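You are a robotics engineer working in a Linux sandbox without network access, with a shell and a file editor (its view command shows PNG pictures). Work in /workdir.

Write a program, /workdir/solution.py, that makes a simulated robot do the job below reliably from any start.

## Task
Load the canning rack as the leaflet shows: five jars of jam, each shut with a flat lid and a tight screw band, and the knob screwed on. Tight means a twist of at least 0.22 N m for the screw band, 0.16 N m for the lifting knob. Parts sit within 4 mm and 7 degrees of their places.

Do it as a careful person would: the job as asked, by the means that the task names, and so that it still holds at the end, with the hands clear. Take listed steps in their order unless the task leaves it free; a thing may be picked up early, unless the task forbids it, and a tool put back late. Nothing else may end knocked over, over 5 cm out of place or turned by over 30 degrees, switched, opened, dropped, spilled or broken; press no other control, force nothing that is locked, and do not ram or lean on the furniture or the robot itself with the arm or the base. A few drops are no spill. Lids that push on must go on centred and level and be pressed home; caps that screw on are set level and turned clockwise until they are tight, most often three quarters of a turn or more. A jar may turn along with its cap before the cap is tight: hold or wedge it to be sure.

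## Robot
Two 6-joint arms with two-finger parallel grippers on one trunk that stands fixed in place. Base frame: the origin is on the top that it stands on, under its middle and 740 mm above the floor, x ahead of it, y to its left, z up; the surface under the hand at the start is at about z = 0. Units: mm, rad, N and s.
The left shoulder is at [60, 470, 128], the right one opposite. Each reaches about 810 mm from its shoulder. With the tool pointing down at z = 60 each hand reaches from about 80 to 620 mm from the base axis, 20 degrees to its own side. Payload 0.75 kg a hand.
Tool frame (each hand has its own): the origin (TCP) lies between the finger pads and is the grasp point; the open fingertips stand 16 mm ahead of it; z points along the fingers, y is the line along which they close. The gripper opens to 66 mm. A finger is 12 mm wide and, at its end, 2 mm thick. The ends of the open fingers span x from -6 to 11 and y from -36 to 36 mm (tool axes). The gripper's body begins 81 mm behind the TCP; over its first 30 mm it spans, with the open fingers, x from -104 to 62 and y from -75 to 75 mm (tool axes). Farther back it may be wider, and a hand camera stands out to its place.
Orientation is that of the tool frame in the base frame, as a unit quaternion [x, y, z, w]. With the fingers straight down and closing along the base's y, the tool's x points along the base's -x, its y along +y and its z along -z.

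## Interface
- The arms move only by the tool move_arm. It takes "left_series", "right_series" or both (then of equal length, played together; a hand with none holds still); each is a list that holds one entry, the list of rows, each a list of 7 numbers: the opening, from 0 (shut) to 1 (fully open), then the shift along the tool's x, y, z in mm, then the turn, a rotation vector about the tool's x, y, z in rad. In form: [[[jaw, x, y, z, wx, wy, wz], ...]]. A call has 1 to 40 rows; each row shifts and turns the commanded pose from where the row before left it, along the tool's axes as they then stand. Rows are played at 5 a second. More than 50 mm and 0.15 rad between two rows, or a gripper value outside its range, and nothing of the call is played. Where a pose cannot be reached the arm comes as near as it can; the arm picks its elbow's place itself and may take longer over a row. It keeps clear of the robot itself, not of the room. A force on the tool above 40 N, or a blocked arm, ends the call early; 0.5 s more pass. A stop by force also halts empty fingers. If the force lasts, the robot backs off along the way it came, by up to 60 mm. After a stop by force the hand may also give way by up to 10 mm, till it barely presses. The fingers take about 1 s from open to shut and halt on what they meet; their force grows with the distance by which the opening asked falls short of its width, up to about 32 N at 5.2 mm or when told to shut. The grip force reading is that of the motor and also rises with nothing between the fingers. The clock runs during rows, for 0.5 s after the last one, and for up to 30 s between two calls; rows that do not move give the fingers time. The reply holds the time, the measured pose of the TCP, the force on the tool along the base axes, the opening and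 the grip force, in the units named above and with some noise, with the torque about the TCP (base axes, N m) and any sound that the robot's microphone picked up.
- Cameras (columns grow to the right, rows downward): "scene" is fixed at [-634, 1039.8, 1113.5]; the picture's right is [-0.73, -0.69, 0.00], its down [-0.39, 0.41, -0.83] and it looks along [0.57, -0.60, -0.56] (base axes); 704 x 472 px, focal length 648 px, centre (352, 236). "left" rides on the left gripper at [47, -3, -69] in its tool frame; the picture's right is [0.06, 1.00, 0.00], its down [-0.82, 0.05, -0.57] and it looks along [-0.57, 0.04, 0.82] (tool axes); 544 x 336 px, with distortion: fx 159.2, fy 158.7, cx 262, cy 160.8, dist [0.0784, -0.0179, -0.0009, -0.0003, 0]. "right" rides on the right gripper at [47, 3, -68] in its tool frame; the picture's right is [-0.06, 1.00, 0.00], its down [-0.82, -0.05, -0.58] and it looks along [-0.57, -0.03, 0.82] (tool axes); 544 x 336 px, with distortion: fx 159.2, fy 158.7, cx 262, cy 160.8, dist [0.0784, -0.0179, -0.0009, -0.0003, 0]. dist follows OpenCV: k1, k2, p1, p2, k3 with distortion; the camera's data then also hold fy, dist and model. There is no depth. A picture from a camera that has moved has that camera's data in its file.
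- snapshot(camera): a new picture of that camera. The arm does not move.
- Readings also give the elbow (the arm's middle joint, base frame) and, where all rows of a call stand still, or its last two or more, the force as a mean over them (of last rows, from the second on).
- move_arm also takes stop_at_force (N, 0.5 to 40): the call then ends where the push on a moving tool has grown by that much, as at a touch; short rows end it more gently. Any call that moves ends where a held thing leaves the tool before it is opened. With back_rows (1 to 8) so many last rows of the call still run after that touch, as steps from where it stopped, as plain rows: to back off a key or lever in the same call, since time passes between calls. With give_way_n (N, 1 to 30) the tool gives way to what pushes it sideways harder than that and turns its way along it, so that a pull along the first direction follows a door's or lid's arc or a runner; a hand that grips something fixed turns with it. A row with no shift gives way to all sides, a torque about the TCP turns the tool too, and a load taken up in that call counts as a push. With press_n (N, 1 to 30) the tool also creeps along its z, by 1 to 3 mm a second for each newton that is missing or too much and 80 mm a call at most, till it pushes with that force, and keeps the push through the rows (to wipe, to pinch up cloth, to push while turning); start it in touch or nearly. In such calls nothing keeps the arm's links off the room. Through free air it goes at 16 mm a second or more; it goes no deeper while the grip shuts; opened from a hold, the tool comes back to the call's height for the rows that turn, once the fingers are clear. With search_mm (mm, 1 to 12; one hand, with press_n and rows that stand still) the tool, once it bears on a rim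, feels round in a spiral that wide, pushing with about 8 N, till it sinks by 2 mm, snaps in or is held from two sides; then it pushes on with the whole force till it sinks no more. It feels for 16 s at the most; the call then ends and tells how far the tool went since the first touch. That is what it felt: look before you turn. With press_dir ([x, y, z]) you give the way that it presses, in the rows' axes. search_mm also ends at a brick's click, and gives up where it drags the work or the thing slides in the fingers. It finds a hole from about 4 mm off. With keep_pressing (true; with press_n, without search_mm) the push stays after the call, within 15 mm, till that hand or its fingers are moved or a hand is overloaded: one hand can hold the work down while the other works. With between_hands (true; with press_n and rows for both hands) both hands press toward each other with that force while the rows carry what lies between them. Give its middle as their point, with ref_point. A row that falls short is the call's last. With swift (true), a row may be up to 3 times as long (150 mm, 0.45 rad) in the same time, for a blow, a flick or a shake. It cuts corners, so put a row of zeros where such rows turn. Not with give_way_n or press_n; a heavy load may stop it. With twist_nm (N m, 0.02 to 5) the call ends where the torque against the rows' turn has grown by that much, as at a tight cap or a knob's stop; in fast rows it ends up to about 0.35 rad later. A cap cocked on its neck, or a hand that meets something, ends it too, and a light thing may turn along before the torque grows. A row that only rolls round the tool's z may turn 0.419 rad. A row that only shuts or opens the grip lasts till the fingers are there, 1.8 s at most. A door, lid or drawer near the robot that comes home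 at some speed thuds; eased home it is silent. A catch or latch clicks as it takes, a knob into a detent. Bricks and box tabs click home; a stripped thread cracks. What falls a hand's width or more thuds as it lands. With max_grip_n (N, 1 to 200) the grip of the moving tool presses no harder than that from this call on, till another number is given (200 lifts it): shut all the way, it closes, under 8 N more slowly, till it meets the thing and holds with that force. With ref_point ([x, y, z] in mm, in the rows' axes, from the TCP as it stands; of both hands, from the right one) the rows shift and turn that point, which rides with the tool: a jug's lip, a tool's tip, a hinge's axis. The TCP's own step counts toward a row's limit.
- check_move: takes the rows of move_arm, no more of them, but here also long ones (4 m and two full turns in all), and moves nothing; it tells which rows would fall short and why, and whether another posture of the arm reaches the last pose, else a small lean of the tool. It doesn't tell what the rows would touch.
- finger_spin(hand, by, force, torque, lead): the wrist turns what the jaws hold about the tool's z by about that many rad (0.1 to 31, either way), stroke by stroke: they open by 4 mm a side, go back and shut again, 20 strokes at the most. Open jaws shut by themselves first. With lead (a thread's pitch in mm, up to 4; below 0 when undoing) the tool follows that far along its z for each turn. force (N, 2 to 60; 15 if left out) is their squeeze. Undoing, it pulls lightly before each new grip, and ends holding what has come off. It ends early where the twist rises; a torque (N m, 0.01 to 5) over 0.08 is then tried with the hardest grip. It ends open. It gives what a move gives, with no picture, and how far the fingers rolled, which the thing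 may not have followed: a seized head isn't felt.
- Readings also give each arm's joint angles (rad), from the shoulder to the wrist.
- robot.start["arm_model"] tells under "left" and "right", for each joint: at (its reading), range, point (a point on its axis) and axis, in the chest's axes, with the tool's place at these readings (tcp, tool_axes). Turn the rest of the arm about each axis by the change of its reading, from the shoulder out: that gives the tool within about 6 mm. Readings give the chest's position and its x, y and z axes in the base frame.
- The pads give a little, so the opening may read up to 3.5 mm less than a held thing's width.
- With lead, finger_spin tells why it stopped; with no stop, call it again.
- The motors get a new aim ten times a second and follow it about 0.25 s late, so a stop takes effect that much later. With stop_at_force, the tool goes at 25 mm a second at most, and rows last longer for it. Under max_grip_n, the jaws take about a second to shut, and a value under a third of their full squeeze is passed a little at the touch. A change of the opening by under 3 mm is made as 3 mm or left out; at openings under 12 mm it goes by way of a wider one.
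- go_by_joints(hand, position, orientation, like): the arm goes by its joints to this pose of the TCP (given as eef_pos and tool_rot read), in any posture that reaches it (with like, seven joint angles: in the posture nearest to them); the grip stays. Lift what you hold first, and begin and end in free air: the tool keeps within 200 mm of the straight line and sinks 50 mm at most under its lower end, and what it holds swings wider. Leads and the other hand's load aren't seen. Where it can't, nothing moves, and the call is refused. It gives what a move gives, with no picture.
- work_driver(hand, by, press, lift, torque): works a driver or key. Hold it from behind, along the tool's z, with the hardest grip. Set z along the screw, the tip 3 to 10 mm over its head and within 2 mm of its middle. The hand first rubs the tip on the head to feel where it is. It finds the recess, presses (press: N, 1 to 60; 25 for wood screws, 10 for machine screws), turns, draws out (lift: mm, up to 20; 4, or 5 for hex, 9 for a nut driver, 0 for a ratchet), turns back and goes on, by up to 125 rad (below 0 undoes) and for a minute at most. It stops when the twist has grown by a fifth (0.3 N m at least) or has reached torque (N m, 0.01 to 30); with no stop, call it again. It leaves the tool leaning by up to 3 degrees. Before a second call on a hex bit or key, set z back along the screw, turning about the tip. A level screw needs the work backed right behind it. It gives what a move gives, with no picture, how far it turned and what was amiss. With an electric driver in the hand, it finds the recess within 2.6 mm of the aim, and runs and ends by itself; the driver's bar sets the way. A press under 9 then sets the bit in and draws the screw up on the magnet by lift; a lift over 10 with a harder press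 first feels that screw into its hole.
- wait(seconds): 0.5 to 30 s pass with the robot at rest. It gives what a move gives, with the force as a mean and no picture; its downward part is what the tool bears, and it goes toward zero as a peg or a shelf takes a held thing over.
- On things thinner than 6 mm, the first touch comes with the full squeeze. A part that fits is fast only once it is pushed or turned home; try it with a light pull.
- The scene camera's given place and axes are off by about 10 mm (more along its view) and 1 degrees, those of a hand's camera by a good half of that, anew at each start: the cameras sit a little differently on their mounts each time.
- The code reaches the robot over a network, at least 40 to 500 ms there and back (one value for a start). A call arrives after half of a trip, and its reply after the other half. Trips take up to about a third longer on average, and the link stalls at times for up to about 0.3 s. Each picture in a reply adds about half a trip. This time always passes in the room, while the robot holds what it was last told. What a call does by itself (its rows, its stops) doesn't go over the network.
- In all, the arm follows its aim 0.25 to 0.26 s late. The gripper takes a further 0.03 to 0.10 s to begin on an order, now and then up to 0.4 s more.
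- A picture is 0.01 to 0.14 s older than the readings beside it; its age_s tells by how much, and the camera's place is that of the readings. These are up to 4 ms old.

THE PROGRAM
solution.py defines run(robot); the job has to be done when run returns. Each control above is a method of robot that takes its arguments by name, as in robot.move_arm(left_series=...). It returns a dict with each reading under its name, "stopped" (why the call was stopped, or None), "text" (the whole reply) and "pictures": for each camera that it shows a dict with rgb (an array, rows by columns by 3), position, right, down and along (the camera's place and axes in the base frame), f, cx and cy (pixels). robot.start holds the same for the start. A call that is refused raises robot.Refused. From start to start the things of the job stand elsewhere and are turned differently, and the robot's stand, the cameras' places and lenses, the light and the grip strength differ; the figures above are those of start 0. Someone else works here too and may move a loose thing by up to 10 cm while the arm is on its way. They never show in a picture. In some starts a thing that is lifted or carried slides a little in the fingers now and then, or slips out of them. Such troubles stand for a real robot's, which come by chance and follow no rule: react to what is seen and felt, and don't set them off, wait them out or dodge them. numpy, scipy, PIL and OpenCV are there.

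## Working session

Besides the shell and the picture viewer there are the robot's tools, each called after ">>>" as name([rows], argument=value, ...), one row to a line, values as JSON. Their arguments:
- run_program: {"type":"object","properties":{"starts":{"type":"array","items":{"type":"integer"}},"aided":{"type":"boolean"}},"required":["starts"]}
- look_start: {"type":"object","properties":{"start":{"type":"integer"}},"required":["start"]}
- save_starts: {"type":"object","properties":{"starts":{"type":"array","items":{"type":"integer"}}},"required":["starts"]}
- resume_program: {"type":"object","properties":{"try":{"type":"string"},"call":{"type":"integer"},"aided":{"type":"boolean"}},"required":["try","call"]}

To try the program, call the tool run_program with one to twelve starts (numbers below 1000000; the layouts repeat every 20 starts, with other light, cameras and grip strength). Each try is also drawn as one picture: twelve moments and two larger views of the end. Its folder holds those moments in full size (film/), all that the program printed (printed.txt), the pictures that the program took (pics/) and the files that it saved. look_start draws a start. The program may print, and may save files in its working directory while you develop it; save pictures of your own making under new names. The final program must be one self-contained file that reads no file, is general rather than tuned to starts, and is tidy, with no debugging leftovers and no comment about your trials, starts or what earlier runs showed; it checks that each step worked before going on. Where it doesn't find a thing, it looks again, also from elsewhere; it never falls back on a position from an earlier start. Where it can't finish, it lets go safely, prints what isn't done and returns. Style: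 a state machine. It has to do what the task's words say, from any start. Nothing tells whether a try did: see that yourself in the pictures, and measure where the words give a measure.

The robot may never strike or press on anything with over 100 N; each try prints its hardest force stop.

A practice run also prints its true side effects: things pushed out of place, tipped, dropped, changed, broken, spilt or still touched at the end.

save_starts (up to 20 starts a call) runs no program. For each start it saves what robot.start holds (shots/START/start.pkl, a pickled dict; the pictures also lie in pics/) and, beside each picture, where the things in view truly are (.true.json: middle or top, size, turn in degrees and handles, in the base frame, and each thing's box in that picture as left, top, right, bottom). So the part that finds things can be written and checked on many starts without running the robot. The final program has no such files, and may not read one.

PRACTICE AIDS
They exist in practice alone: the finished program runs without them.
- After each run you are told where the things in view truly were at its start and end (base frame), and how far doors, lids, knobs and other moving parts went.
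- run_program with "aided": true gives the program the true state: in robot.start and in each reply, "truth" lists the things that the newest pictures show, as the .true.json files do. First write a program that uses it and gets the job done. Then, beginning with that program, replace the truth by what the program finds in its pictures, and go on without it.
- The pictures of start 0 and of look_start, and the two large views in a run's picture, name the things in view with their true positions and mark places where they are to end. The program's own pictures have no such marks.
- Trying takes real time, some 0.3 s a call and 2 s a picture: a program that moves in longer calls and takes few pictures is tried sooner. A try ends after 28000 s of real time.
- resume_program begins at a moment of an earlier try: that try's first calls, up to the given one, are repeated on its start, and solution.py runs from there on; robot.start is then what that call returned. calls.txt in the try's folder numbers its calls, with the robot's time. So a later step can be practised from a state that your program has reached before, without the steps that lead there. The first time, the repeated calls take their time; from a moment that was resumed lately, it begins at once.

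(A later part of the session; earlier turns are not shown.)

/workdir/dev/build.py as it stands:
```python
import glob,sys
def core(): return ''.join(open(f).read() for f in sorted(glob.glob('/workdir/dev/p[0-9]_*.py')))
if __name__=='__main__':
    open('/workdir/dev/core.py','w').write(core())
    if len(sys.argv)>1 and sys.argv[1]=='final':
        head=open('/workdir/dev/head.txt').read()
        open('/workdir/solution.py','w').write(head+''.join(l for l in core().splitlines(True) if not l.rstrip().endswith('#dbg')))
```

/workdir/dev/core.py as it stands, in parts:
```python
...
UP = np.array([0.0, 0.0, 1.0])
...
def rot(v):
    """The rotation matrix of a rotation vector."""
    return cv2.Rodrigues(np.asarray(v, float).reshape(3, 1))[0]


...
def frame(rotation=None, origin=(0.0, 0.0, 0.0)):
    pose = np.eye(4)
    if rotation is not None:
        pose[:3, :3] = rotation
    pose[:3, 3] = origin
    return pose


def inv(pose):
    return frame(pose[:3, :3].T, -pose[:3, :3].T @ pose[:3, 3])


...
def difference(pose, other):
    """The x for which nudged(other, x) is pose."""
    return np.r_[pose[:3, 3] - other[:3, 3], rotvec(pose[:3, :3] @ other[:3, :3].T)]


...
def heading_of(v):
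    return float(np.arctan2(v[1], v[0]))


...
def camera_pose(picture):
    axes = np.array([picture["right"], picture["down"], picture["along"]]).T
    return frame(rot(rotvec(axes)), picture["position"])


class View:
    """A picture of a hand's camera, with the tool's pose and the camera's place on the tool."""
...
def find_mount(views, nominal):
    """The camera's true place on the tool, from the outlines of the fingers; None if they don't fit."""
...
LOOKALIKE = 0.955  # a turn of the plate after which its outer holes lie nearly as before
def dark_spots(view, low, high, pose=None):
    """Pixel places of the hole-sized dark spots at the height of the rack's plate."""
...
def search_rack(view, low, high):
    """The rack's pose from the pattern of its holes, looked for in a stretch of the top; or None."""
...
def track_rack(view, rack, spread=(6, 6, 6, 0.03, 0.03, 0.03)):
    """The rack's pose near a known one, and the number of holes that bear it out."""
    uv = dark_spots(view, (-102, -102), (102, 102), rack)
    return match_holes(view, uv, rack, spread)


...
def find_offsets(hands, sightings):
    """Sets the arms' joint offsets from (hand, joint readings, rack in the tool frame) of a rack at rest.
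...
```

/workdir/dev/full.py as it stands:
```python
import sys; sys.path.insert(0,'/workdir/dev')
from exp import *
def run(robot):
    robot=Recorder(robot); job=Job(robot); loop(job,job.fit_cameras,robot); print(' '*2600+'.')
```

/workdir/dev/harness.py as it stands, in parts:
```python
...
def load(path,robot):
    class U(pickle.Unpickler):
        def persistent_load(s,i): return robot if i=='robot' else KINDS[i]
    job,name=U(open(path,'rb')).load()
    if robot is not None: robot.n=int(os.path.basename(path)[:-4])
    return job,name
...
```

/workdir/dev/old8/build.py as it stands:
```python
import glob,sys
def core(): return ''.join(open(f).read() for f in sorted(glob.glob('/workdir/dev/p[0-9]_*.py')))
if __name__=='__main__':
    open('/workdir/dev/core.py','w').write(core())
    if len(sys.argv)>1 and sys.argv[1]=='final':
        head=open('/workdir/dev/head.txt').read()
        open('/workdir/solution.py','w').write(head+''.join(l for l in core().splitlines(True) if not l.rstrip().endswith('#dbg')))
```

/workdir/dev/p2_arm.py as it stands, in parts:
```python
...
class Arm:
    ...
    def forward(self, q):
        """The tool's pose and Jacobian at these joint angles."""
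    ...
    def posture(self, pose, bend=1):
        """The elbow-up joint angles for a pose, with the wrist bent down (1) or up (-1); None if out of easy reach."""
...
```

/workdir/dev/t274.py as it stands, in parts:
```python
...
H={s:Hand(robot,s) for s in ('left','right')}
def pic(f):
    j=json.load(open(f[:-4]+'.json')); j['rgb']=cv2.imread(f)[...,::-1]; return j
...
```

```bash
cd /workdir && cat > dev/t274b.py <<'EOF'
from t274 import *
fs=sorted(glob.glob(D+'*.png'))
num=lambda f:int(os.path.basename(f)[:3])
for s,h in H.items():
    g=[f for f in fs if f.endswith(f'_{s}.png') and num(f)>0][:3]
    views=[View(pic(f),camera_pose(pic(f))@inv(h.nominal),h.nominal,w) for f,w in zip(g,(66,40,20))]
    h.mount=find_mount(views,h.nominal)
S=[]
for f in fs:
    n=num(f)
    if not 15<n<165 or 'scene' in f: continue
    s='left' if 'left' in f else 'right'; h=H[s]; p=pic(f); tool=camera_pose(p)@inv(h.nominal)
    v=View(p,tool,h.mount,66.); q=h.posture(tool)
    r=search_rack(v,(120,-220),(540,140))
    if r is None: print(n,s,None); continue
    c=[track_rack(v,r@frame(rot(UP*LOOKALIKE*k)))[1] for k in (0,1,-1,2,-2)]
    print(n,s,r[:3,3].round(1),'%.3f'%heading_of(r[:3,0]),np.degrees(r[:2,2]).round(1),c,len(dark_spots(v,(-102,-102),(102,102),r)),tool[:3,3].round())
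    if c[0]>=70 and q is not None: S.append((n,s,q,inv(tool)@r,tool))
pickle.dump((S,{s:h.mount for s,h in H.items()}),open('/tmp/s274.pkl','wb'))
EOF
cd dev && cd .. && python3 dev/t274b.py; cat shots/274/pics/*scene.true.json | head -c 1500
```

```text
18 left [274.4 -44.9 -16.1] -1.733 [-2.9 -4.9] [90, 63, 59, 37, 40] 118 [268.  76. 228.]
20 left [280.2 -57.1  -1.8] -1.731 [-3.6 -4.3] [133, 95, 94, 61, 58] 174 [211. -17. 169.]
23 left [269.5 -48.5 -16. ] -1.752 [-2.8 -4.6] [128, 80, 87, 54, 52] 168 [302.  14. 169.]
25 left [278.3 -50.3 -10. ] -1.737 [-3.6 -4.8] [117, 77, 76, 52, 52] 151 [257. -21. 199.]
28 left [185.7 -35.5 -15.6] -1.740 [-2.9 -4.5] [95, 64, 62, 43, 39] 121 [220.  86. 149.]
32 right [198.5 -67.2  -4.2] -1.679 [-3.2  2.7] [144, 105, 103, 68, 70] 184 [ 151. -162.  230.]
35 right [186.2 -68.3 -10.4] -1.661 [-2.3  3.3] [153, 104, 107, 69, 61] 207 [ 223. -131.  170.]
37 right [192.8 -64.6  -4.4] -1.670 [-3.   2.6] [119, 80, 74, 55, 44] 168 [ 178. -100.  199.]
40 right [192.  -63.5  -5.7] -1.663 [-3.3  2.7] [137, 97, 93, 64, 64] 178 [ 145. -208.  150.]
42 right [195.1 -71.2  -9.5] -1.679 [-2.7  3.2] [139, 95, 102, 66, 62] 193 [ 200. -170.  239.]
49 left [191.  -26.4 -18.5] -1.721 [-2.7 -4.9] [136, 94, 98, 56, 57] 168 [269.  76. 231.]
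51 left [187.  -33.5 -16.1] -1.746 [-3.2 -4.2] [113, 70, 78, 45, 48] 151 [223.  37. 168.]
54 left [195.  -29.8 -16.7] -1.725 [-3.5 -4.3] [87, 54, 55, 40, 38] 109 [203.  75. 241.]
56 left None
60 right [198.6 -67.5  -4.4] -1.680 [-3.3  2.7] [147, 103, 105, 65, 72] 193 [ 158. -156.  231.]
63 right [186.3 -68.5 -10.2] -1.661 [-2.3  3.3] [155, 109, 107, 70, 69] 209 [ 221. -132.  171.]
65 right [192.4 -64.6  -4.4] -1.670 [-3.   2.6] [119, 80, 68, 50, 46] 167 [179. -97. 199.]
68 right [192.3 -63.5  -5.5] -1.664 [-3.3  2.7] [140, 105, 95, 69, 65] 180 [ 146. -204.  150.]
70 right [195.  -71.4  -9.5] -1.679 [-2.7  3.2] [136, 99, 99, 64, 61] 187 [ 200. -174.  237.]
77 left [191.  -26.6 -18.2] -1.721 [-2.9 -4.9] [135, 94, 92, 59, 54] 170 [267.  76. 228.]
79 left [186.9 -33.4 -16.3] -1.746 [-3.2 -4.2] [108, 72, 77, 46, 46] 155 [221.  38. 170.]
82 left [194.8 -29.8 -16.5] -1.726 [-3.3 -4.2] [87, 56, 51, 35, 35] 106 [204.  75. 241.]
84 left None
88 right [198.9 -67.4  -4.4] -1.681 [-3.2  2.7] [144, 105, 104, 64, 67] 186 [ 159. -158.  232.]
91 right [186.3 -68.5 -10.6] -1.661 [-2.4  3.3] [154, 103, 108, 68, 66] 204 [ 222. -131.  169.]
93 right [192.7 -64.4  -4.3] -1.670 [-2.9  2.5] [115, 79, 75, 53, 47] 164 [178. -97. 199.]
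95 right [192.  -63.5  -5.7] -1.663 [-3.3  2.7] [137, 102, 93, 60, 64] 181 [ 144. -208.  149.]
98 right [195.4 -71.4  -9.6] -1.680 [-2.7  3.3] [141, 105, 101, 62, 66] 191 [ 200. -172.  241.]
104 left [191.  -26.6 -18.2] -1.722 [-2.8 -4.9] [132, 92, 87, 53, 55] 170 [268.  78. 227.]
106 left [186.7 -33.1 -16.2] -1.746 [-3.2 -4.3] [108, 68, 74, 45, 45] 151 [223.  37. 171.]
108 left [194.8 -29.8 -16.9] -1.726 [-3.4 -4.1] [88, 62, 54, 39, 42] 113 [204.  76. 240.]
111 left None
115 right [198.5 -67.3  -4.6] -1.680 [-3.2  2.7] [142, 102, 98, 64, 72] 188 [ 160. -158.  229.]
117 right [186.3 -68.6 -10.6] -1.661 [-2.4  3.3] [154, 109, 110, 67, 65] 205 [ 221. -132.  169.]
119 right [192.9 -64.5  -4. ] -1.671 [-3.   2.5] [114, 81, 69, 52, 49] 172 [177. -96. 202.]
122 right [192.  -63.6  -5.8] -1.664 [-3.3  2.7] [142, 100, 101, 67, 66] 188 [ 144. -207.  151.]
124 right [195.1 -71.1  -9.7] -1.679 [-2.7  3.2] [139, 99, 100, 61, 61] 193 [ 202. -173.  238.]
130 left [190.7 -26.6 -18.2] -1.722 [-2.8 -4.9] [139, 96, 98, 58, 56] 173 [270.  76. 228.]
132 left [186.8 -33.2 -16.2] -1.746 [-3.2 -4.2] [109, 71, 75, 47, 48] 154 [222.  37. 169.]
135 left [194.7 -29.7 -16.6] -1.726 [-3.4 -4.1] [91, 61, 54, 41, 39] 115 [203.  76. 240.]
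137 left None
141 right [198.6 -67.1  -4.3] -1.680 [-3.3  2.7] [144, 107, 93, 70, 65] 185 [ 158. -156.  229.]
143 right [186.5 -68.6 -10.3] -1.661 [-2.4  3.4] [153, 103, 106, 68, 63] 208 [ 222. -131.  170.]
145 right [192.7 -64.6  -4.5] -1.671 [-2.9  2.6] [116, 75, 71, 51, 44] 165 [178. -98. 200.]
147 right [192.2 -63.8  -5.6] -1.664 [-3.3  2.7] [141, 100, 99, 65, 64] 187 [ 146. -207.  151.]
150 right [195.1 -71.5  -9.8] -1.679 [-2.7  3.3] [145, 99, 105, 65, 64] 191 [ 201. -172.  240.]
152 right [197.9 -66.8  -1.3] -1.694 [-3.4  2.6] [149, 109, 101, 64, 66] 204 [201. -43. 249.]
154 right [199.6 -70.1  -6.4] -1.687 [-3.1  3.1] [137, 101, 96, 64, 55] 191 [ 202. -163.  250.]
156 right [198.3 -68.9  -2.9] -1.689 [-3.1  2.7] [150, 105, 108, 67, 70] 202 [ 192. -104.  248.]
159 right [192.9 -61.9  -1.4] -1.668 [-3.5  2.5] [149, 102, 105, 68, 63] 215 [176. -78. 145.]
{"time_s": 0.0, "things": [{"name": "canning rack", "centre": [261.0, -72.0, 50.0], "size": [208.0, 208.0, 100.0], "yaw": -97.0, "tilt": 0, "foot_top_z": [0.0, 100.0], "box": [338, 195, 439, 291]}, {"name": "canning jar", "centre": [116.0, -250.0, 37.0], "size": [55.0, 55.0, 66.0], "yaw": 138.0, "tilt": 12, "foot_top_z": [-3.0, 78.0], "box": [401, 335, 431, 367]}, {"name": "flat lid", "centre": [200.0, 102.0, 19.0], "size": [50.0, 50.0, 5.0], "yaw": 89.0, "tilt": 0, "foot_top_z": [16.0, 21.0], "box": [293, 199, 317, 222]}, {"name": "canning jar", "centre": [262.0, -251.0, 41.0], "size": [55.0, 55.0, 66.0], "yaw": 90.0, "tilt": 0, "foot_top_z": [8.0, 74.0], "box": [446, 276, 479, 308]}, {"name": "flat lid", "centre": [284.0, 99.0, 19.0], "size": [50.0, 50.0, 5.0], "yaw": 89.0, "tilt": 0, "foot_top_z": [16.0, 21.0], "box": [320, 171, 344, 193]}, {"name": "canning jar", "centre": [348.0, -251.0, 41.0], "size": [55.0, 55.0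, 66.0], "yaw": 90.0, "tilt": 0, "foot_top_z": [8.0, 74.0], "box": [471, 242, 505, 276]}, {"name": "flat lid", "centre": [368.0, 97.0, 19.0], "size": [50.0, 50.0, 5.0], "yaw": 89.0, "tilt": 0, "foot_top_z": [16.0, 21.0], "box": [346, 144, 370, 165]}, {"name": "canning jar", "centre": [177.0, -338.0, 41.0], "size": [55.0, 55.0, 66.0], "yaw": 90.0, "tilt": 0, "foot_top_z": [8.0, 74.0], "box": [455, 340, 491, 371]}, {"name": "flat lid", "centre": [202.0, 183.0, 19.0], "size": [50.0, 50.0, 5.0], "yaw": 89.0, "tilt": 0, "foot_top_z": [16.0, 21.0], "box": [265, 175, 2
```

```bash
cd /workdir && cat > dev/t274c.py <<'EOF'
from t274 import *
S,M=pickle.load(open('/tmp/s274.pkl','rb'))
def go(lo,hi):
    for h in H.values(): h.offsets=np.zeros(6)
    sg=[(H[s],q,seen) for n,s,q,seen,t in S if lo<=n<=hi]
    r,ag=find_offsets([H['left'],H['right']],sg)
    print(lo,hi,len(sg),len(ag),r[:3,3],np.degrees(H['left'].offsets),np.degrees(H['right'].offsets))
    for h,q,seen in sg: print('     ',h.side,difference(h.forward(q+h.offsets)[0]@seen,r)*[1,1,1,250,250,250])
for a,b in ((28,42),(49,70),(77,98),(104,124),(130,150),(28,159)): go(a,b)
# first four left views on their own
h=H['left']; h.offsets=np.zeros(6)
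sg=[(H[s],q,seen) for n,s,q,seen,t in S if n<=25]
r,ag=find_offsets([H['left'],H['right']],sg); print(r[:3,3],np.degrees(H['left'].offsets))
for h,q,seen in sg: print('     ',h.side,difference(h.forward(q+h.offsets)[0]@seen,r)*[1,1,1,250,250,250])
EOF
python3 dev/t274c.py 2>&1 | grep -v misfit | cut -c1-170 | head -90
```

```text
28 42 6 5 [181.8  -50.19   0.  ] [-1.05 -0.65 -0.34  3.65 -0.56  1.33] [-1.17 -0.12  0.02  3.99 -1.41 -0.81]
      left [ 0.   -0.04 -0.78  7.79 -0.   -0.02]
      right [-0.82 -0.2  -0.08 -0.35  0.05  0.39]
      right [ 0.33  1.18  0.22  0.04 -0.79 -0.42]
      right [-0.59 -0.03 -0.07 -0.23  0.04 -0.13]
      right [ 0.25 -0.22 -0.33 -0.38 -0.56 -0.05]
      right [ 0.05  0.86  0.42  0.18 -0.47  0.24]
49 70 8 7 [181.63 -53.05   0.  ] [-1.2  -0.65  0.05  4.26 -1.64  1.12] [-1.4  -0.46  0.32  4.06 -1.25 -1.08]
      left [-1.2   0.01 -0.07  3.78  0.9   0.29]
      left [ 0.31 -1.46  0.66  2.93 -0.09 -0.39]
      left [-0.04 -0.05 -0.97  2.9  -0.59  0.07]
      right [-0.34 -0.09 -0.24 -0.65  0.04  0.33]
      right [ 0.21  1.5   0.81  0.05 -0.56 -0.23]
      right [-0.19 -0.07  0.01 -0.48 -0.01 -0.21]
      right [ 0.43 -0.   -0.47 -0.87 -0.19 -0.15]
      right [-0.01  1.01  0.69 -0.   -0.44  0.33]
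77 98 8 7 [181.88 -52.61   0.  ] [-1.19 -0.66  0.02  4.16 -1.59  1.15] [-1.38 -0.44  0.31  4.03 -1.3  -1.04]
      left [-0.87  0.   -0.06  4.23  0.14  0.54]
      left [ 0.21 -1.49  0.43  3.3  -0.49 -0.5 ]
      left [ 0.04 -0.03 -0.79  2.9   0.04  0.04]
      right [-0.2   0.   -0.1  -0.7   0.05  0.22]
      right [ 0.33  1.24  0.33  0.07 -0.84 -0.28]
      right [-0.18 -0.09 -0.04 -0.26  0.01 -0.14]
      right [ 0.18 -0.11 -0.47 -0.5  -0.21 -0.06]
      right [-0.07  0.94  0.46 -0.14 -0.61  0.2 ]
104 124 8 7 [181.48 -52.72   0.  ] [-1.21 -0.67  0.09  4.24 -1.64  1.13] [-1.34 -0.46  0.34  4.03 -1.29 -1.02]
      left [-0.66  0.01 -0.1   4.15  0.66  0.32]
      left [ 0.18 -1.32  0.61  3.22 -0.19 -0.53]
      left [ 0.08 -0.06 -1.31  2.15 -0.19  0.08]
      right [-0.12  0.01 -0.21 -0.73  0.22  0.36]
      right [ 0.22  1.25  0.31 -0.02 -0.68 -0.27]
      right [-0.18 -0.19  0.06 -0.38 -0.01 -0.17]
      right [ 0.14  0.   -0.63 -0.58 -0.36 -0.13]
      right [-0.05  1.07  0.32  0.02 -0.61  0.23]
130 150 8 7 [182.   -52.84   0.  ] [-1.24 -0.65  0.08  4.22 -1.68  1.03] [-1.42 -0.46  0.33  4.05 -1.3  -1.04]
      left [-1.05 -0.05 -0.08  3.81  0.52  0.29]
      left [ 0.39 -1.3   0.43  2.93 -0.3  -0.41]
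      left [-0.04  0.02 -1.18  2.27 -0.18  0.08]
      right [-0.23  0.13 -0.03 -0.43 -0.08  0.27]
      right [ 0.39  1.3   0.62 -0.01 -0.72 -0.29]
      right [-0.1  -0.1  -0.13 -0.56  0.15 -0.3 ]
      right [ 0.21 -0.21 -0.38 -0.53 -0.21 -0.03]
      right [-0.16  1.1   0.42 -0.07 -0.63  0.29]
 0.83 1.65 0.35]
28 159 42 42 [180.82 -53.78   0.  ] [-1.24 -1.31  1.16  4.43 -2.56  0.95] [-1.32 -0.74  0.64  4.04 -1.37 -1.02]
      left [-0.36 -0.71 -0.2   1.82  0.84  0.16]
      right [-0.49 -0.11 -0.29 -0.44  0.17  0.39]
      right [ 0.08  1.66  0.71  0.15 -0.79 -0.47]
      right [ 0.12 -0.07 -0.04 -0.4  -0.04 -0.22]
      right [ 0.36 -0.05 -0.61 -0.44 -0.33 -0.1 ]
      right [-0.26  1.2   0.36  0.19 -0.39  0.25]
      left [-1.06  0.05  0.07  1.68  0.44 -0.12]
      left [ 1.08 -0.55  0.75  0.94 -0.67  0.3 ]
      left [ 0.25 -0.08 -0.94  0.75 -0.85  0.09]
      right [-0.18 -0.15 -0.32 -0.37 -0.08  0.24]
      right [ 0.09  1.47  0.83  0.19 -0.73 -0.42]
      right [-0.19 -0.16  0.01 -0.18 -0.08 -0.27]
      right [ 0.61 -0.22 -0.56 -0.6  -0.36 -0.22]
      right [ 0.01  1.05  0.55  0.22 -0.59  0.19]
      left [-1.03  0.11  0.16  1.86  0.03 -0.05]
      left [ 0.93 -0.5   0.57  1.05 -0.76  0.2 ]
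      left [ 0.03 -0.03 -0.73  0.5   0.12 -0.1 ]
      right [-0.01  0.07 -0.22 -0.53  0.04  0.15]
      right [ 0.23  1.43  0.43  0.19 -0.88 -0.43]
      right [-0.04 -0.06 -0.05 -0.08  0.03 -0.2 ]
      right [ 0.4  -0.15 -0.62 -0.34 -0.23 -0.13]
      right [-0.09  1.15  0.33  0.01 -0.64  0.1 ]
      left [-0.87  0.15  0.16  1.94  0.25 -0.2 ]
      left [ 0.72 -0.41  0.81  1.13 -0.74  0.15]
      left [ 0.04 -0.04 -1.15 -0.12 -0.41 -0.01]
      right [-0.02  0.11 -0.23 -0.49  0.18  0.29]
      right [ 0.11  1.42  0.47  0.17 -0.79 -0.44]
      right [-0.08 -0.15  0.12 -0.14 -0.05 -0.24]
      right [ 0.25 -0.01 -0.67 -0.34 -0.4  -0.21]
      right [-0.11  1.28  0.3   0.24 -0.69  0.13]
      left [-1.12 -0.06  0.33  1.64  0.3  -0.18]
      left [ 0.97 -0.37  0.74  0.96 -0.59  0.27]
      left [-0.01  0.08 -0.95  0.1  -0.18  0.  ]
      right [-0.04  0.12 -0.15 -0.28 -0.14  0.2 ]
      right [ 0.28  1.37  0.66  0.07 -0.81 -0.43]
      right [ 0.01 -0.15 -0.17 -0.4   0.11 -0.37]
      right [ 0.39 -0.32 -0.53 -0.39 -0.29 -0.1 ]
      right [-0.17  1.21  0.27  0.05 -0.71  0.18]
      right [-0.18  0.46  0.43 -0.08 -0.26  1.11]
      right [-0.43 -0.01 -0.33 -0.83  0.03  0.45]
      right [-1.65 -1.    0.18 -0.36  0.99  0.63]
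      right [-0.16  0.28  0.17 -0.35 -0.22  0.18]
[258.84 -80.12   0.  ] [-0.13 -0.29 -0.1   4.37 -2.77  1.66]
      left [ 0.24 -0.    0.1   0.39 -0.97  0.09]
      left [-0.53 -0.33 -0.33  0.14  1.48 -0.18]
```

```bash
cd /workdir && python3 dev/build.py && cp dev/full.py solution.py
```

```text
(no output)
```

>>> run_program(starts=[274,275], aided=true)

```text
start 274: the program ran to its end; ended at 1291 s after 786 calls; force stops 0; side effects: none; picture: runs/056_start274/film.png
truly, at the start (base frame, mm): canning rack middle [261.0, -72.0, 50.0], turned -97.0 degrees; canning jar middle [116.0, -250.0, 37.0], turned 138.0 degrees; flat lid middle [200.0, 102.0, 19.0], turned 89.0 degrees; canning jar middle [262.0, -251.0, 41.0], turned 90.0 degrees; flat lid middle [284.0, 99.0, 19.0], turned 89.0 degrees; canning jar middle [348.0, -251.0, 41.0], turned 90.0 degrees; flat lid middle [368.0, 97.0, 19.0], turned 89.0 degrees; canning jar middle [177.0, -338.0, 41.0], turned 90.0 degrees; flat lid middle [202.0, 183.0, 19.0], turned 89.0 degrees; canning jar middle [263.0, -337.0, 41.0], turned 90.0 degrees; flat lid middle [286.0, 181.0, 19.0], turned 89.0 degrees; screw band middle [205.0, 255.0, 16.0], turned -85.0 degrees; screw band middle [288.0, 263.0, 16.0], turned 89.0 degrees; screw band middle [395.0, 278.0, 16.0], turned 82.0 degrees; screw band middle [206.0, 347.0, 16.0], turned 89.0 degrees; screw band middle [362.0, 386.0, 14.0], turned -45.0 degrees
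truly, at the end (base frame, mm): canning rack middle [201.0, -57.0, 50.0], turned -113.0 degrees; canning jar middle [132.0, -72.0, 39.0], turned -14.0 degrees; flat lid middle [194.0, -124.0, 72.0], turned -76.0 degrees; canning jar middle [245.0, -6.0, 39.0], turned -10.0 degrees; flat lid middle [263.0, -84.0, 72.0], turned -54.0 degrees; canning jar middle [165.0, 3.0, 39.0], turned 44.0 degrees; flat lid middle [165.0, 4.0, 72.0], turned -58.0 degrees; canning jar middle [264.0, -85.0, 39.0], turned 67.0 degrees; flat lid middle [132.0, -72.0, 72.0], turned -28.0 degrees; canning jar middle [194.0, -124.0, 39.0], turned -22.0 degrees; flat lid middle [245.0, -5.0, 72.0], turned -70.0 degrees; screw band middle [194.0, -124.0, 69.0], turned 17.0 degrees; screw band middle [264.0, -85.0, 69.0], turned -165.0 degrees; screw band middle [132.0, -72.0, 69.0], turned -148.0 degrees; screw band middle [165.0, 3.0, 69.0], turned -165.0 degrees; screw band middle [245.0, -6.0, 69.0], turned 59.0 degrees
                                                                                                                                                                                                                                                                                                                                                                                                                                                                                                                                                                                                                                                                                                                                                                                                                                                                                                                                                                                                                                                                                                                                                                                                                                                                                                                                                                                                                                      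                                                                                                                                                                                                                                                                                                                                                                                                                                                                                                                                                                                                                                                                                                                                                                                                                                                                                                                                                                                                                                                                                                                                                            .

start 275: the program ran to its end; ended at 1639 s after 884 calls; force stops 0; side effects: none; picture: runs/056_start275/film.png
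truly, at the start (base frame, mm): canning rack middle [325.0, -15.0, 50.0], turned -90.0 degrees; canning jar middle [249.0, -170.0, 41.0], turned -53.0 degrees; flat lid middle [243.0, 151.0, 19.0], turned 87.0 degrees; canning jar middle [363.0, -215.0, 41.0], turned 17.0 degrees; flat lid middle [326.0, 147.0, 19.0], turned 87.0 degrees; canning jar middle [344.0, -336.0, 39.0], turned -101.0 degrees; flat lid middle [410.0, 143.0, 19.0], turned 87.0 degrees; canning jar middle [235.0, -346.0, 37.0], turned 22.0 degrees; flat lid middle [247.0, 233.0, 19.0], turned 87.0 degrees; canning jar middle [446.0, -345.0, 37.0], turned 109.0 degrees; flat lid middle [330.0, 229.0, 19.0], turned 87.0 degrees; screw band middle [250.0, 315.0, 16.0], turned 87.0 degrees; screw band middle [334.0, 311.0, 16.0], turned 87.0 degrees; screw band middle [419.0, 340.0, 16.0], turned 133.0 degrees; screw band middle [254.0, 397.0, 16.0], turned 87.0 degrees; screw band middle [338.0, 393.0, 16.0], turned 87.0 degrees
truly, at the end (base frame, mm): canning rack middle [202.0, -43.0, 50.0], turned -118.0 degrees; canning jar middle [251.0, 5.0, 39.0], turned -175.0 degrees; flat lid middle [133.0, -53.0, 72.0], turned -48.0 degrees; canning jar middle [172.0, 21.0, 39.0], turned -47.0 degrees; flat lid middle [192.0, -110.0, 72.0], turned -59.0 degrees; canning jar middle [133.0, -52.0, 39.0], turned 173.0 degrees; flat lid middle [171.0, 21.0, 72.0], turned -80.0 degrees; canning jar middle [264.0, -74.0, 39.0], turned -42.0 degrees; flat lid middle [251.0, 5.0, 72.0], turned -65.0 degrees; canning jar middle [192.0, -111.0, 39.0], turned 41.0 degrees; flat lid middle [265.0, -74.0, 72.0], turned -76.0 degrees; screw band middle [192.0, -111.0, 69.0], turned -131.0 degrees; screw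 band middle [264.0, -74.0, 69.0], turned -177.0 degrees; screw band middle [133.0, -52.0, 69.0], turned -123.0 degrees; screw band middle [172.0, 21.0, 69.0], turned 172.0 degrees; screw band middle [251.0, 5.0, 69.0], turned 164.0 degrees
                                                                                                                                                                                                                                                                                                                                                                                                                                                                                                                                                                                                                                                                                                                                                                                                                                                                                                                                                                                                                                                                                                                                                                                                                                                                                                                                                                                                                                                                                                                                                                                                                                                                                                                                                                                                                                                                                                                                                                                                                                                                                                                                                                                                                                               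                                                                                                                                                                                                                                                                                                                                                   .
```

```bash
cd /workdir && cp dev/final_052.py solution.py; cat dev/sm.sh; dev/sm.sh 056 | cut -c1-200; grep -E "offsets|misfit|^fit_arms" runs/056_start274/printed.txt | cut -c1-200
```

```text
#!/bin/bash
# summary of runs: dev/sm.sh 022
for d in /workdir/runs/$1_*; do echo "== $(basename $d)"; grep -vE "stops so far|hardest press|torque grew" $d/printed.txt | grep -nE "^[a-z_]+: |NOTE|^Done|^Not done|Traceback|RACK MOVED|\] end" | cut -c1-130 | head -${2:-14}; done
== 056_start274
513:Done: five jars are shut tight in the rack, and the knob is screwed on.
514:[786] end [5, 5, 5, 5, 5] 5
== 056_start275
462:tighten: a band didn't come tight
497:tighten: a band didn't come tight
575:Done: five jars are shut tight in the rack, and the knob is screwed on.
576:[884] end [5, 5, 5, 5, 5] 5
    misfit [3.04 3.57 1.69 3.03 2.83 0.85 1.44 1.26 1.29 0.97]
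    offsets [-1.24 -0.77  0.46  4.28 -2.19  0.9  -1.56 -0.64  0.53  3.86 -1.22 -1.11] 10 [266.46 -71.35   0.  ]
```

```bash
cd /workdir && awk '/\] tighten/{p=1} p' runs/056_start275/printed.txt | grep -v NOTE | awk '/twist/{printf "%s/%s ",$2,$3; next} {print}' | cut -c1-330 | head -120
```

```text
[594] tighten band 4 t=1064
    hands (np.float64(9.728887637947036), 'right', np.float64(-1.0999999999999999))
    holder [ 0.27  1.48  0.32  0.   -0.   -0.  ]
    holder 53.6 [-0.31  2.89 -0.8   0.   -0.   -0.  ]
    band [ 1.47  1.87 -0.28  0.01 -0.  ] 0.94
0.18/0.13 0.29/0.29 0.21/0.23 0.36/0.25 0.36/0.24 0.17/0.08 0.15/0.07 0.21/0.04 0.21/0.16 0.34/0.26 0.39/0.28 0.57/0.41 [624] plan band 4 t=1118
[624] tighten band 0 t=1118
    hands (np.float64(7.352372324423829), 'right', np.float64(-0.9999999999999999))
    holder [ 0.56  0.53  0.48 -0.   -0.   -0.  ]
    holder 54.3 [ 0.77  1.2   1.02 -0.   -0.01  0.  ]
    band [1.47 2.81 0.03 0.   0.  ] 0.77
0.15/0.19 0.26/0.24 0.39/0.25 0.51/0.35 0.73/0.47 [646] plan band 0 t=1157
[646] tighten band 3 t=1157
    hands (np.float64(7.989939377311649), 'right', np.float64(-2.3999999999999995))
    holder [-1.99  1.77  2.07  0.01 -0.    0.  ]
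    holder 53.8 [ 0.97  0.91  1.39  0.   -0.   -0.  ]
    band [ 1.16  1.35 -0.39  0.02 -0.01] 0.82
0.13/0.24 0.29/0.30 0.26/0.09 0.45/0.25 0.42/0.22 0.44/0.37 0.35/0.15 0.41/0.28 0.32/0.14 0.29/0.28 0.37/0.22 0.29/0.12 tighten: a band didn't come tight
    TROUBLE
[675] recover band 3 t=1211
[678] plan band 3 t=1217
[678] tighten band 3 t=1217
    hands (np.float64(7.989939377311649), 'right', np.float64(-2.3999999999999995))
    holder [ 1.16  0.09  0.    0.   -0.    0.  ]
    holder 53.8 [ 1.38  1.02 -0.04 -0.   -0.    0.  ]
    band [ 1.    1.29 -0.21  0.02 -0.01] 0.80
0.16/0.04 0.34/0.19 0.53/0.27 0.56/0.38 0.57/0.35 0.53/0.35 0.44/0.22 0.53/0.40 [703] plan band 3 t=1264
[703] tighten band 1 t=1264
    hands (np.float64(8.458212415203306), 'left', np.float64(1.2999999999999998))
    holder [ 0.06  0.4  -1.89  0.    0.    0.  ]
    holder 54.0 [ 0.79 -0.12 -2.31  0.    0.    0.  ]
    band [-0.64  1.14  0.31  0.   -0.01] 0.76
0.17/0.20 0.28/0.27 0.27/0.16 0.26/0.18 0.20/0.15 0.24/0.18 0.31/0.15 0.37/0.25 0.50/0.29 0.57/0.34 0.46/0.28 0.49/0.35 tighten: a band didn't come tight
    TROUBLE
[733] recover band 1 t=1317
[736] plan band 1 t=1323
[736] tighten band 1 t=1323
    hands (np.float64(8.458212415203306), 'left', np.float64(1.2999999999999998))
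    holder [ 0.34 -1.38  0.1   0.    0.    0.  ]
    holder 53.6 [ 0.81 -2.26 -0.31  0.   -0.   -0.  ]
    band [-0.38  1.37  0.23 -0.   -0.  ] 0.84
0.23/0.27 0.32/0.28 0.46/0.36 0.44/0.29 0.30/0.19 0.26/0.12 0.43/0.26 0.22/0.14 0.31/0.09 0.46/0.30 0.38/0.29 0.52/0.43 [765] plan band 1 t=1373
[765] tighten band 2 t=1373
    hands (np.float64(8.08668686480078), 'left', np.float64(1.4999999999999996))
    holder [ 2.48 -0.82 -2.45 -0.   -0.    0.01]
    holder 54.1 [ 2.1  -1.36 -3.64  0.01 -0.    0.01]
    band [ 0.37  1.33 -0.25 -0.   -0.  ] 0.83
0.30/0.30 0.36/0.35 0.48/0.36 0.47/0.31 0.53/0.41 [788] plan band 2 t=1414
[789] find knob  t=1417
    guess [ 453.45 -261.14   26.  ] [0. 0. 1.] 0.0 2.288238799792133
[793] examine_knob knob  t=1429
    knob [ 450.53 -261.39   33.04] [0. 0. 1.] 0.75
[799] pick knob  t=1451
    near [ 450.6 -260.3   32.1] [-0.01 -0.01  1.  ] 0.91 1.00 0.0 
      inch [0.02 0.87 1.48]
      inch [-0.93 -1.36 -3.64]
    at [-1.32 -0.69  0.39] [-0.    0.01 -0.  ]
    held [ 1.8 -0.   1.2] [-0.01 -0.   -1.  ] 0.98 was [1.8 0.  1.4] [-0. -0. -1.] 30.4
[810] place knob  t=1472
    carry [ 70.  63.  63.  63.  63.  88. 118. 118. 144. 175.] 0.0 [310. -88.]
    held [ 1.8 -0.1  0.6] [-0.03 -0.01 -1.  ] 0.85 was [ 1.8 -0.   1.2] [-0.01 -0.   -1.  ] 30.4
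    rack 45 [-1.18 -0.6  -0.34  0.    0.    0.01]
      inch [0.3  2.05 0.38]
      inch [ 1.72 -0.69  0.63]
      inch [-0.75  0.25 -1.06]
      inch [ 0.29  0.22 -0.38]
      down -2.0 [0.53 0.63 0.24] [-2.6, -6.4, 3.3]
    thread -1.4858112016337657 [ 0.47 -1.3  -1.03] -0.0066367684306625875 30.2
[823] plan knob  t=1500
[823] screw_knob knob  t=1500
    rack 46 [-1.32 -0.81 -0.13 -0.    0.   -0.  ]
    stroke True 30.6 -0.01 2.59 [ 0.45 -0.74 -0.73] None
    stroke True 30.6 0.07 2.59 [-0.39 -0.86 -0.42] None
    stroke True 29.3 0.08 2.58 [ 0.27 -1.52 -0.79] None
    stroke True 30.4 0.03 2.59 [-0.22  0.17 -0.51] None
    stroke True 29.8 0.05 2.59 [-0.88 -2.22 -0.6 ] None
    stroke True 29.6 -0.02 2.58 [-0.08  0.32 -1.02] None
    stroke True 29.8 0.01 -2.25 [ 0.17 -0.14 -0.07] None
    slow 29.6 -0.17 -1.40 [-0.08 -0.75 -0.42] stopped in row 13 (right hand): the torque grew by the amount asked; the commanded pose is now the measured one
-0.07/-0.06 0.05/0.06 0.15/0.15 0.29/0.28 0.28/0.26 0.23/0.24 0.24/0.25 0.28/0.29 0.25/0.26 0.29/0.29 0.26/0.27 0.33/0.35     knob 37.655034818595695 True [ 0.52 -4.54]
[883] plan knob  t=1633
[883] finish knob  t=1633
Done: five jars are shut tight in the rack, and the knob is screwed on.
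[884] end [5, 5, 5, 5, 5] 5
                                                                                                                                                                                                                                                                                                                                          
```

```bash
cd /workdir && awk '/\] sight_rims/{p=1} /\] run_down/{p=0} p' runs/056_start274/printed.txt | grep -vE "NOTE|inch|carry|guess|plan|find" | cut -c1-150 | head -110
```

```text
[197] sight_rims lid 4 t=292
    look jar [277.7 -77.4  73.9] [ 2.89 -3.46  1.87  0.02 -0.  ] 0.98 0.93
    look jar [256.7   1.5  73.7] [ 1.09 -3.68  1.73  0.02 -0.  ] 0.87 1.00
    look jar [174.6   6.5  73.5] [ 2.07 -3.88  1.46  0.02  0.01] 0.93 1.00
    look jar [146.2 -68.4  73.4] [ 2.92 -3.21  1.4   0.02  0.01] 0.85 0.97
    look jar [ 208.4 -120.1   73.5] [ 4.2  -3.42  1.53  0.02  0.01] 0.80 0.92
[221] pick lid 4 t=326
    near [207.4 101.7  21.7] [ 0.   -0.01  1.  ] 0.76 1.00 0.4 
    at [ 0.36 -0.09 -0.09] [-0. -0.  0.]
    held [ 1.2 -0.7 11.8] [-0.38 -0.01 -0.92] 0.63 was [ 1.6  0.  10.8] [-0.4   0.01 -0.92] 48.8
[231] place lid 4 t=339
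    held [ 1.8 -0.1 10.4] [-0.38 -0.01 -0.93] 0.78 was [ 1.2 -0.7 11.8] [-0.38 -0.01 -0.92] 48.8
    rack 24 [ 2.85 -4.08  1.67  0.    0.   -0.  ]
      down 5.6 [-1.11  0.82  3.09] [-3.2, 10.5, 0.0]
[238] inspect lid 4 t=353
    placed [ 207.6 -115.5   77.3] [-0.81  4.56  1.24 -0.03  0.  ] 0.24 0.94 jam 0.000
[241] pick lid 0 t=356
    near [290.7  99.2  23.2] [0.01 0.01 1.  ] 0.81 1.00 0.32 
    at [-1.3  -0.36 -0.69] [-0.01  0.01  0.02]
    held [ 1.   0.1 12. ] [-0.33 -0.02 -0.94] 0.94 was [ 1.5  0.  10.9] [-0.32 -0.02 -0.95] 49.0
[252] place lid 0 t=370
    held [ 0.7  0.2 14.1] [-0.28 -0.02 -0.96] 0.94 was [ 1.   0.1 12. ] [-0.33 -0.02 -0.94] 49.0
    rack 30 [ 2.37 -2.95  1.41  0.   -0.    0.  ]
      down 5.6 [-0.24  0.41  4.76] [-7.0, 15.6, -2.0]
      down 2.2 [ 0.01 -0.95  2.95] [-2.4, 2.2, 2.8]
[262] inspect lid 0 t=386
    placed [276.5 -74.5  78. ] [-1.18  2.86  1.64 -0.03 -0.01] 0.65 1.00 jam 0.000
[265] pick lid 3 t=390
    near [209.  183.1  21.7] [ 0.01 -0.01  1.  ] 0.99 1.00 0.16 
    at [-0.3  -0.4  -0.06] [-0.01  0.    0.01]
    held [ 2.8 -0.3 11.7] [-0.17 -0.02 -0.99] 0.81 was [ 3.1  0.  11.2] [-0.17  0.   -0.99] 48.8
[276] place lid 3 t=403
    held [ 3.   0.  12.5] [-0.16  0.   -0.99] 0.65 was [ 2.8 -0.3 11.7] [-0.17 -0.02 -0.99] 48.8
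    rack 39 [ 3.15 -2.94  1.52  0.    0.    0.  ]
      down 5.6 [ 0.03 -0.11  6.88] [-0.3, 5.1, 3.2]
      down 2.2 [-0.12  0.28  2.19] [-0.8, 9.0, 0.8]
[286] inspect lid 3 t=421
    placed [144.6 -66.   76.8] [-1.64  2.41  0.93 -0.02 -0.02] 0.34 1.00 jam 0.000
[289] pick lid 1 t=424
    near [292.1 180.3  23. ] [ 0.01 -0.04  1.  ] 1.00 0.99 0.0 
    at [-0.49  0.63  0.04] [-0.   -0.01 -0.  ]
    held [ 1.1 -0.1 12.2] [-0.03 -0.01 -1.  ] 1.00 was [ 1.7  0.  11.4] [-0.01  0.   -1.  ] 49.0
[298] place lid 1 t=436
    held [ 2.3  0.  10.7] [-0.03  0.   -1.  ] 0.62 was [ 1.1 -0.1 12.2] [-0.03 -0.01 -1.  ] 49.0
    rack 27 [ 0.6  -2.88  0.8   0.    0.   -0.  ]
      down 5.6 [ 0.18 -0.71  6.02] [-2.9, 6.6, 0.4]
      down 2.2 [ 0.4  -0.52  3.72] [-2.0, 4.1, 2.2]
[309] inspect lid 1 t=454
    placed [256.4   3.9  77.2] [-0.28  2.38  0.94 -0.01  0.  ] 0.46 0.98 jam 0.000
[312] pick lid 2 t=456
    near [374.3  95.7  24. ] [ 0.   -0.02  1.  ] 0.84 1.00 0.08 
    at [ 0.36  0.9  -0.07] [-0.   -0.01  0.01]
    held [ 1.8  0.  12.8] [-0.08 -0.   -1.  ] 1.00 was [ 2.5  0.  11.3] [-0.09  0.   -1.  ] 48.8
[322] place lid 2 t=469
    held [ 2.7  0.  10.4] [-0.02  0.   -1.  ] 0.43 was [ 1.8  0.  12.8] [-0.08 -0.   -1.  ] 48.8
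    rack 19 [ 1.79 -3.    1.04  0.   -0.    0.  ]
      down 5.6 [-1.24 -0.18  4.21] [0.7, -1.4, 4.4]
      down 2.2 [-0.56  0.43  0.78] [-0.9, 2.8, 3.0]
[330] inspect lid 2 t=484
    placed [172.7   9.6  77. ] [-1.98  3.12  1.07 -0.01  0.  ] 0.56 0.99 jam 0.000
[333] pick band 4 t=487
    near [212.6 253.8  22.2] [ 0.01 -0.02  1.  ] 0.92 1.00 0.4 
    at [-0.14  0.24 -0.39] [ 0.   -0.01 -0.01]
    held [-2.6 -0.   5.7] [-0.4  -0.   -0.92] 0.94 was [-2.   0.   5.6] [-0.39  0.01 -0.92] 56.0
[341] place band 4 t=497
    held [-2.5  0.1  4.5] [-0.37  0.01 -0.93] 0.65 was [-2.6 -0.   5.7] [-0.4  -0.   -0.92] 56.0
    rack 21 [ 2.5  -3.82  0.99 -0.   -0.    0.  ]
      hook [3.46 0.16 9.48] 2.2
      hook [-3.15 -0.44 10.72] 2.2
      hook [-3.18  0.55  2.71]
    held [-3.   0.   6.3] [-0.39 -0.   -0.92] 0.83 was [-2.6 -0.   5.7] [-0.4  -0.   -0.92] 56.0
      sits [-0.96 -0.55  0.38] [-0.82 -0.47  0.38] 0.01 0.94
[356] inspect band 4 t=524
    placed [ 207.6 -119.9   83.5] [-0.73  0.13  0.49  0.02 -0.  ] 0.84 0.97 jam 0.000
[359] pick band 0 t=528
    near [294.8 262.   22.9] [ 0.01 -0.02  1.  ] 0.92 1.00 0.32 
    at [-0.13 -0.74 -0.08] [-0.01  0.    0.01]
    held [-1.3 -0.1  5.1] [-0.32 -0.03 -0.95] 1.00 was [-0.7  0.   5.3] [-0.32 -0.01 -0.95] 55.5
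[370] place band 0 t=541
    held [-1.2 -0.1  5.7] [-0.32 -0.02 -0.95] 0.87 was [-1.3 -0.1  5.1] [-0.32 -0.03 -0.95] 55.8
    rack 31 [ 2.06 -2.95  1.38  0.   -0.    0.  ]
      hook [ 1.89 -0.21 10.74] -3.1
      hook [-3.49 -0.08 11.12] -3.1
      hook [-3.32 -0.83  4.05]
    held [-1.1 -0.1  5.1] [-0.34 -0.02 -0.94] 0.78 was [-1.3 -0.1  5.1] [-0.32 -0.03 -0.95] 55.5
      sits [ 0.72 -2.21  0.22] [ 0.68 -2.2   0.22] 0.00 1.00
[383] inspect band 0 t=564
    placed [277.5 -78.1  82.2] [-0.17 -0.75 -1.12  0.02  0.  ] 0.90 0.99 jam 0.000
[386] pick band 3 t=569
    near [401.4 274.8  23.8] [ 0.01 -0.    1.  ] 0.90 1.00 0.16 
    at [ 0.41 -0.49  0.58] [-0.   -0.01 -0.01]
    held [0.9 0.3 4.8] [-0.18  0.01 -0.98] 1.00 was [1.5 0.  5.4] [-0.17  0.01 -0.99] 55.2
[397] place band 3 t=583
    held [ 1.4 -0.   3.8] [-0.18  0.01 -0.98] 0.79 was [0.9 0.3 4.8] [-0.18  0.01 -0.98] 55.2
    rack 32 [ 3.43 -2.87  1.37  0.    0.    0.  ]
      hook [ 2.62 -0.84  8.98] -3.1
      hook [-3.23 -0.58  9.55] -3.1
      hook [-1.5  -0.24  1.8 ]
    held [1.  0.1 4.8] [-0.18 -0.   -0.98] 0.83 was [0.9 0.3 4.8] [-0.18  0.01 -0.98] 55.2
      sits [ 0.12 -0.89  0.35] [ 0.12 -0.87  0.35] 0.00 1.00
[411] inspect band 3 t=608
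    placed [146.4 -68.9  82.7] [ 0.16 -0.48 -0.22  0.03  0.01] 0.85 0.99 jam 0.000
[414] pick band 1 t=613
    near [368.  382.1  22.7] [0.02 0.26 0.97] 0.96 1.00 0.16 
    at [ 0.07  1.01 -1.1 ] [ 0.01 -0.01 -0.01]
    held [ 0.  -0.   3.1] [-0.16 -0.01 -0.99] 0.89 was [0.3 0.  3.9] [-0.16  0.01 -0.99] 55.2
[424] place band 1 t=626
    held [-0.1  0.2  3.6] [-0.16  0.   -0.99] 0.79 was [ 0.  -0.   3.1] [-0.16 -0.01 -0.99] 55.2
    rack 34 [ 0.85 -2.63  0.25  0.   -0.    0.  ]
      hook [3.14 0.6  8.52] -3.1
```

```bash
cd /workdir && grep -h -E "^    misfit" runs/0[2-5]*_start*/printed.txt | python3 -c "
import sys,numpy as np
L=[np.array(l.split('[')[1].split(']')[0].split(),float) for l in sys.stdin if ']' in l]
m=np.array([[np.median(a[:5]),np.median(a[5:])] for a in L if len(a)==10])
print(len(m)); print(np.percentile(m,[10,50,75,90,95,99,100],axis=0).round(2))
"; grep -h -E "^    offsets" runs/0[2-5]*_start*/printed.txt | python3 -c "
import sys,numpy as np
L=np.array([np.array(l.split('[')[1].split(']')[0].split(),float) for l in sys.stdin if ']' in l])
print(L.shape,L.mean(0).round(2),L.std(0).round(2))"
```

```text
96
[[ 0.36  0.34]
 [ 0.56  0.5 ]
 [ 0.68  0.66]
 [ 1.02  1.1 ]
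 [ 1.62  1.24]
 [12.05  4.41]
 [73.96 60.39]]
(108, 12) [ 0.02  0.01  0.16  0.07 -0.4  -0.96 -0.1  -0.02  0.16  0.14 -0.16 -0.38] [1.14 0.29 0.3  2.55 2.06 2.87 1.   0.36 0.26 2.9  1.49 1.5 ]
```

```bash
cd /workdir && ls runs/052_start274/pics/*.png | xargs -n1 basename | awk -F'[_.]' '$1>270{printf "%s%s ",$1,substr($2,1,1)}'; echo; tail -3 runs/052_start274/calls.txt; ls runs/052_start274 runs/052_start274/film
```

```text
281r 283r 286r 295r 297r 309r 313l 318l 322l 326l 330l 333l 336l 338l 347l 349l 360l 364r 378r 391l 396r 413l 418r 422r 437l 443r 447r 456r 467l 470l 472l 481l 483l 492l 494l 496l 504l 506l 515l 517l 520l 526l 528l 537l 539l 541l 549l 552l 561l 563l 566l 568l 575l 577l 584l 587l 602r 636l 639l 641l 649l 651l 660l 663l 679r 683r 714l 718l 721l 724l 726l 728l 730l 733l 735l 737l 739l 741l 743l 746r 748r 750r 752r 754r 756r 759r 764l 766l 768l 770l 772l 774l 776l 779r 781r 783r 785r 788r 790r 792r 797l 799l 801l 803l 805l 807l 809l 812r 815r 817r 819r 821r 823r 825r 830l 832l 834l 836l 838l 840l 843l 846r 848r 850r 852r 854r 856r 858r 860r 862r 864r 866r 871l 874l 876l 878l 880l 882l 884l 
822 1496.8 s move_arm
823 1498.4 s move_arm
824 1499.9 s move_arm
runs/052_start274:
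calls.txt
film
film.png
pics
printed.txt
solution.py

runs/052_start274/film:
00_0s.png
01_51s.png
02_92s.png
03_156s.png
04_245s.png
05_340s.png
06_529s.png
07_692s.png
08_859s.png
09_1064s.png
10_1251s.png
11_1500s.png
```

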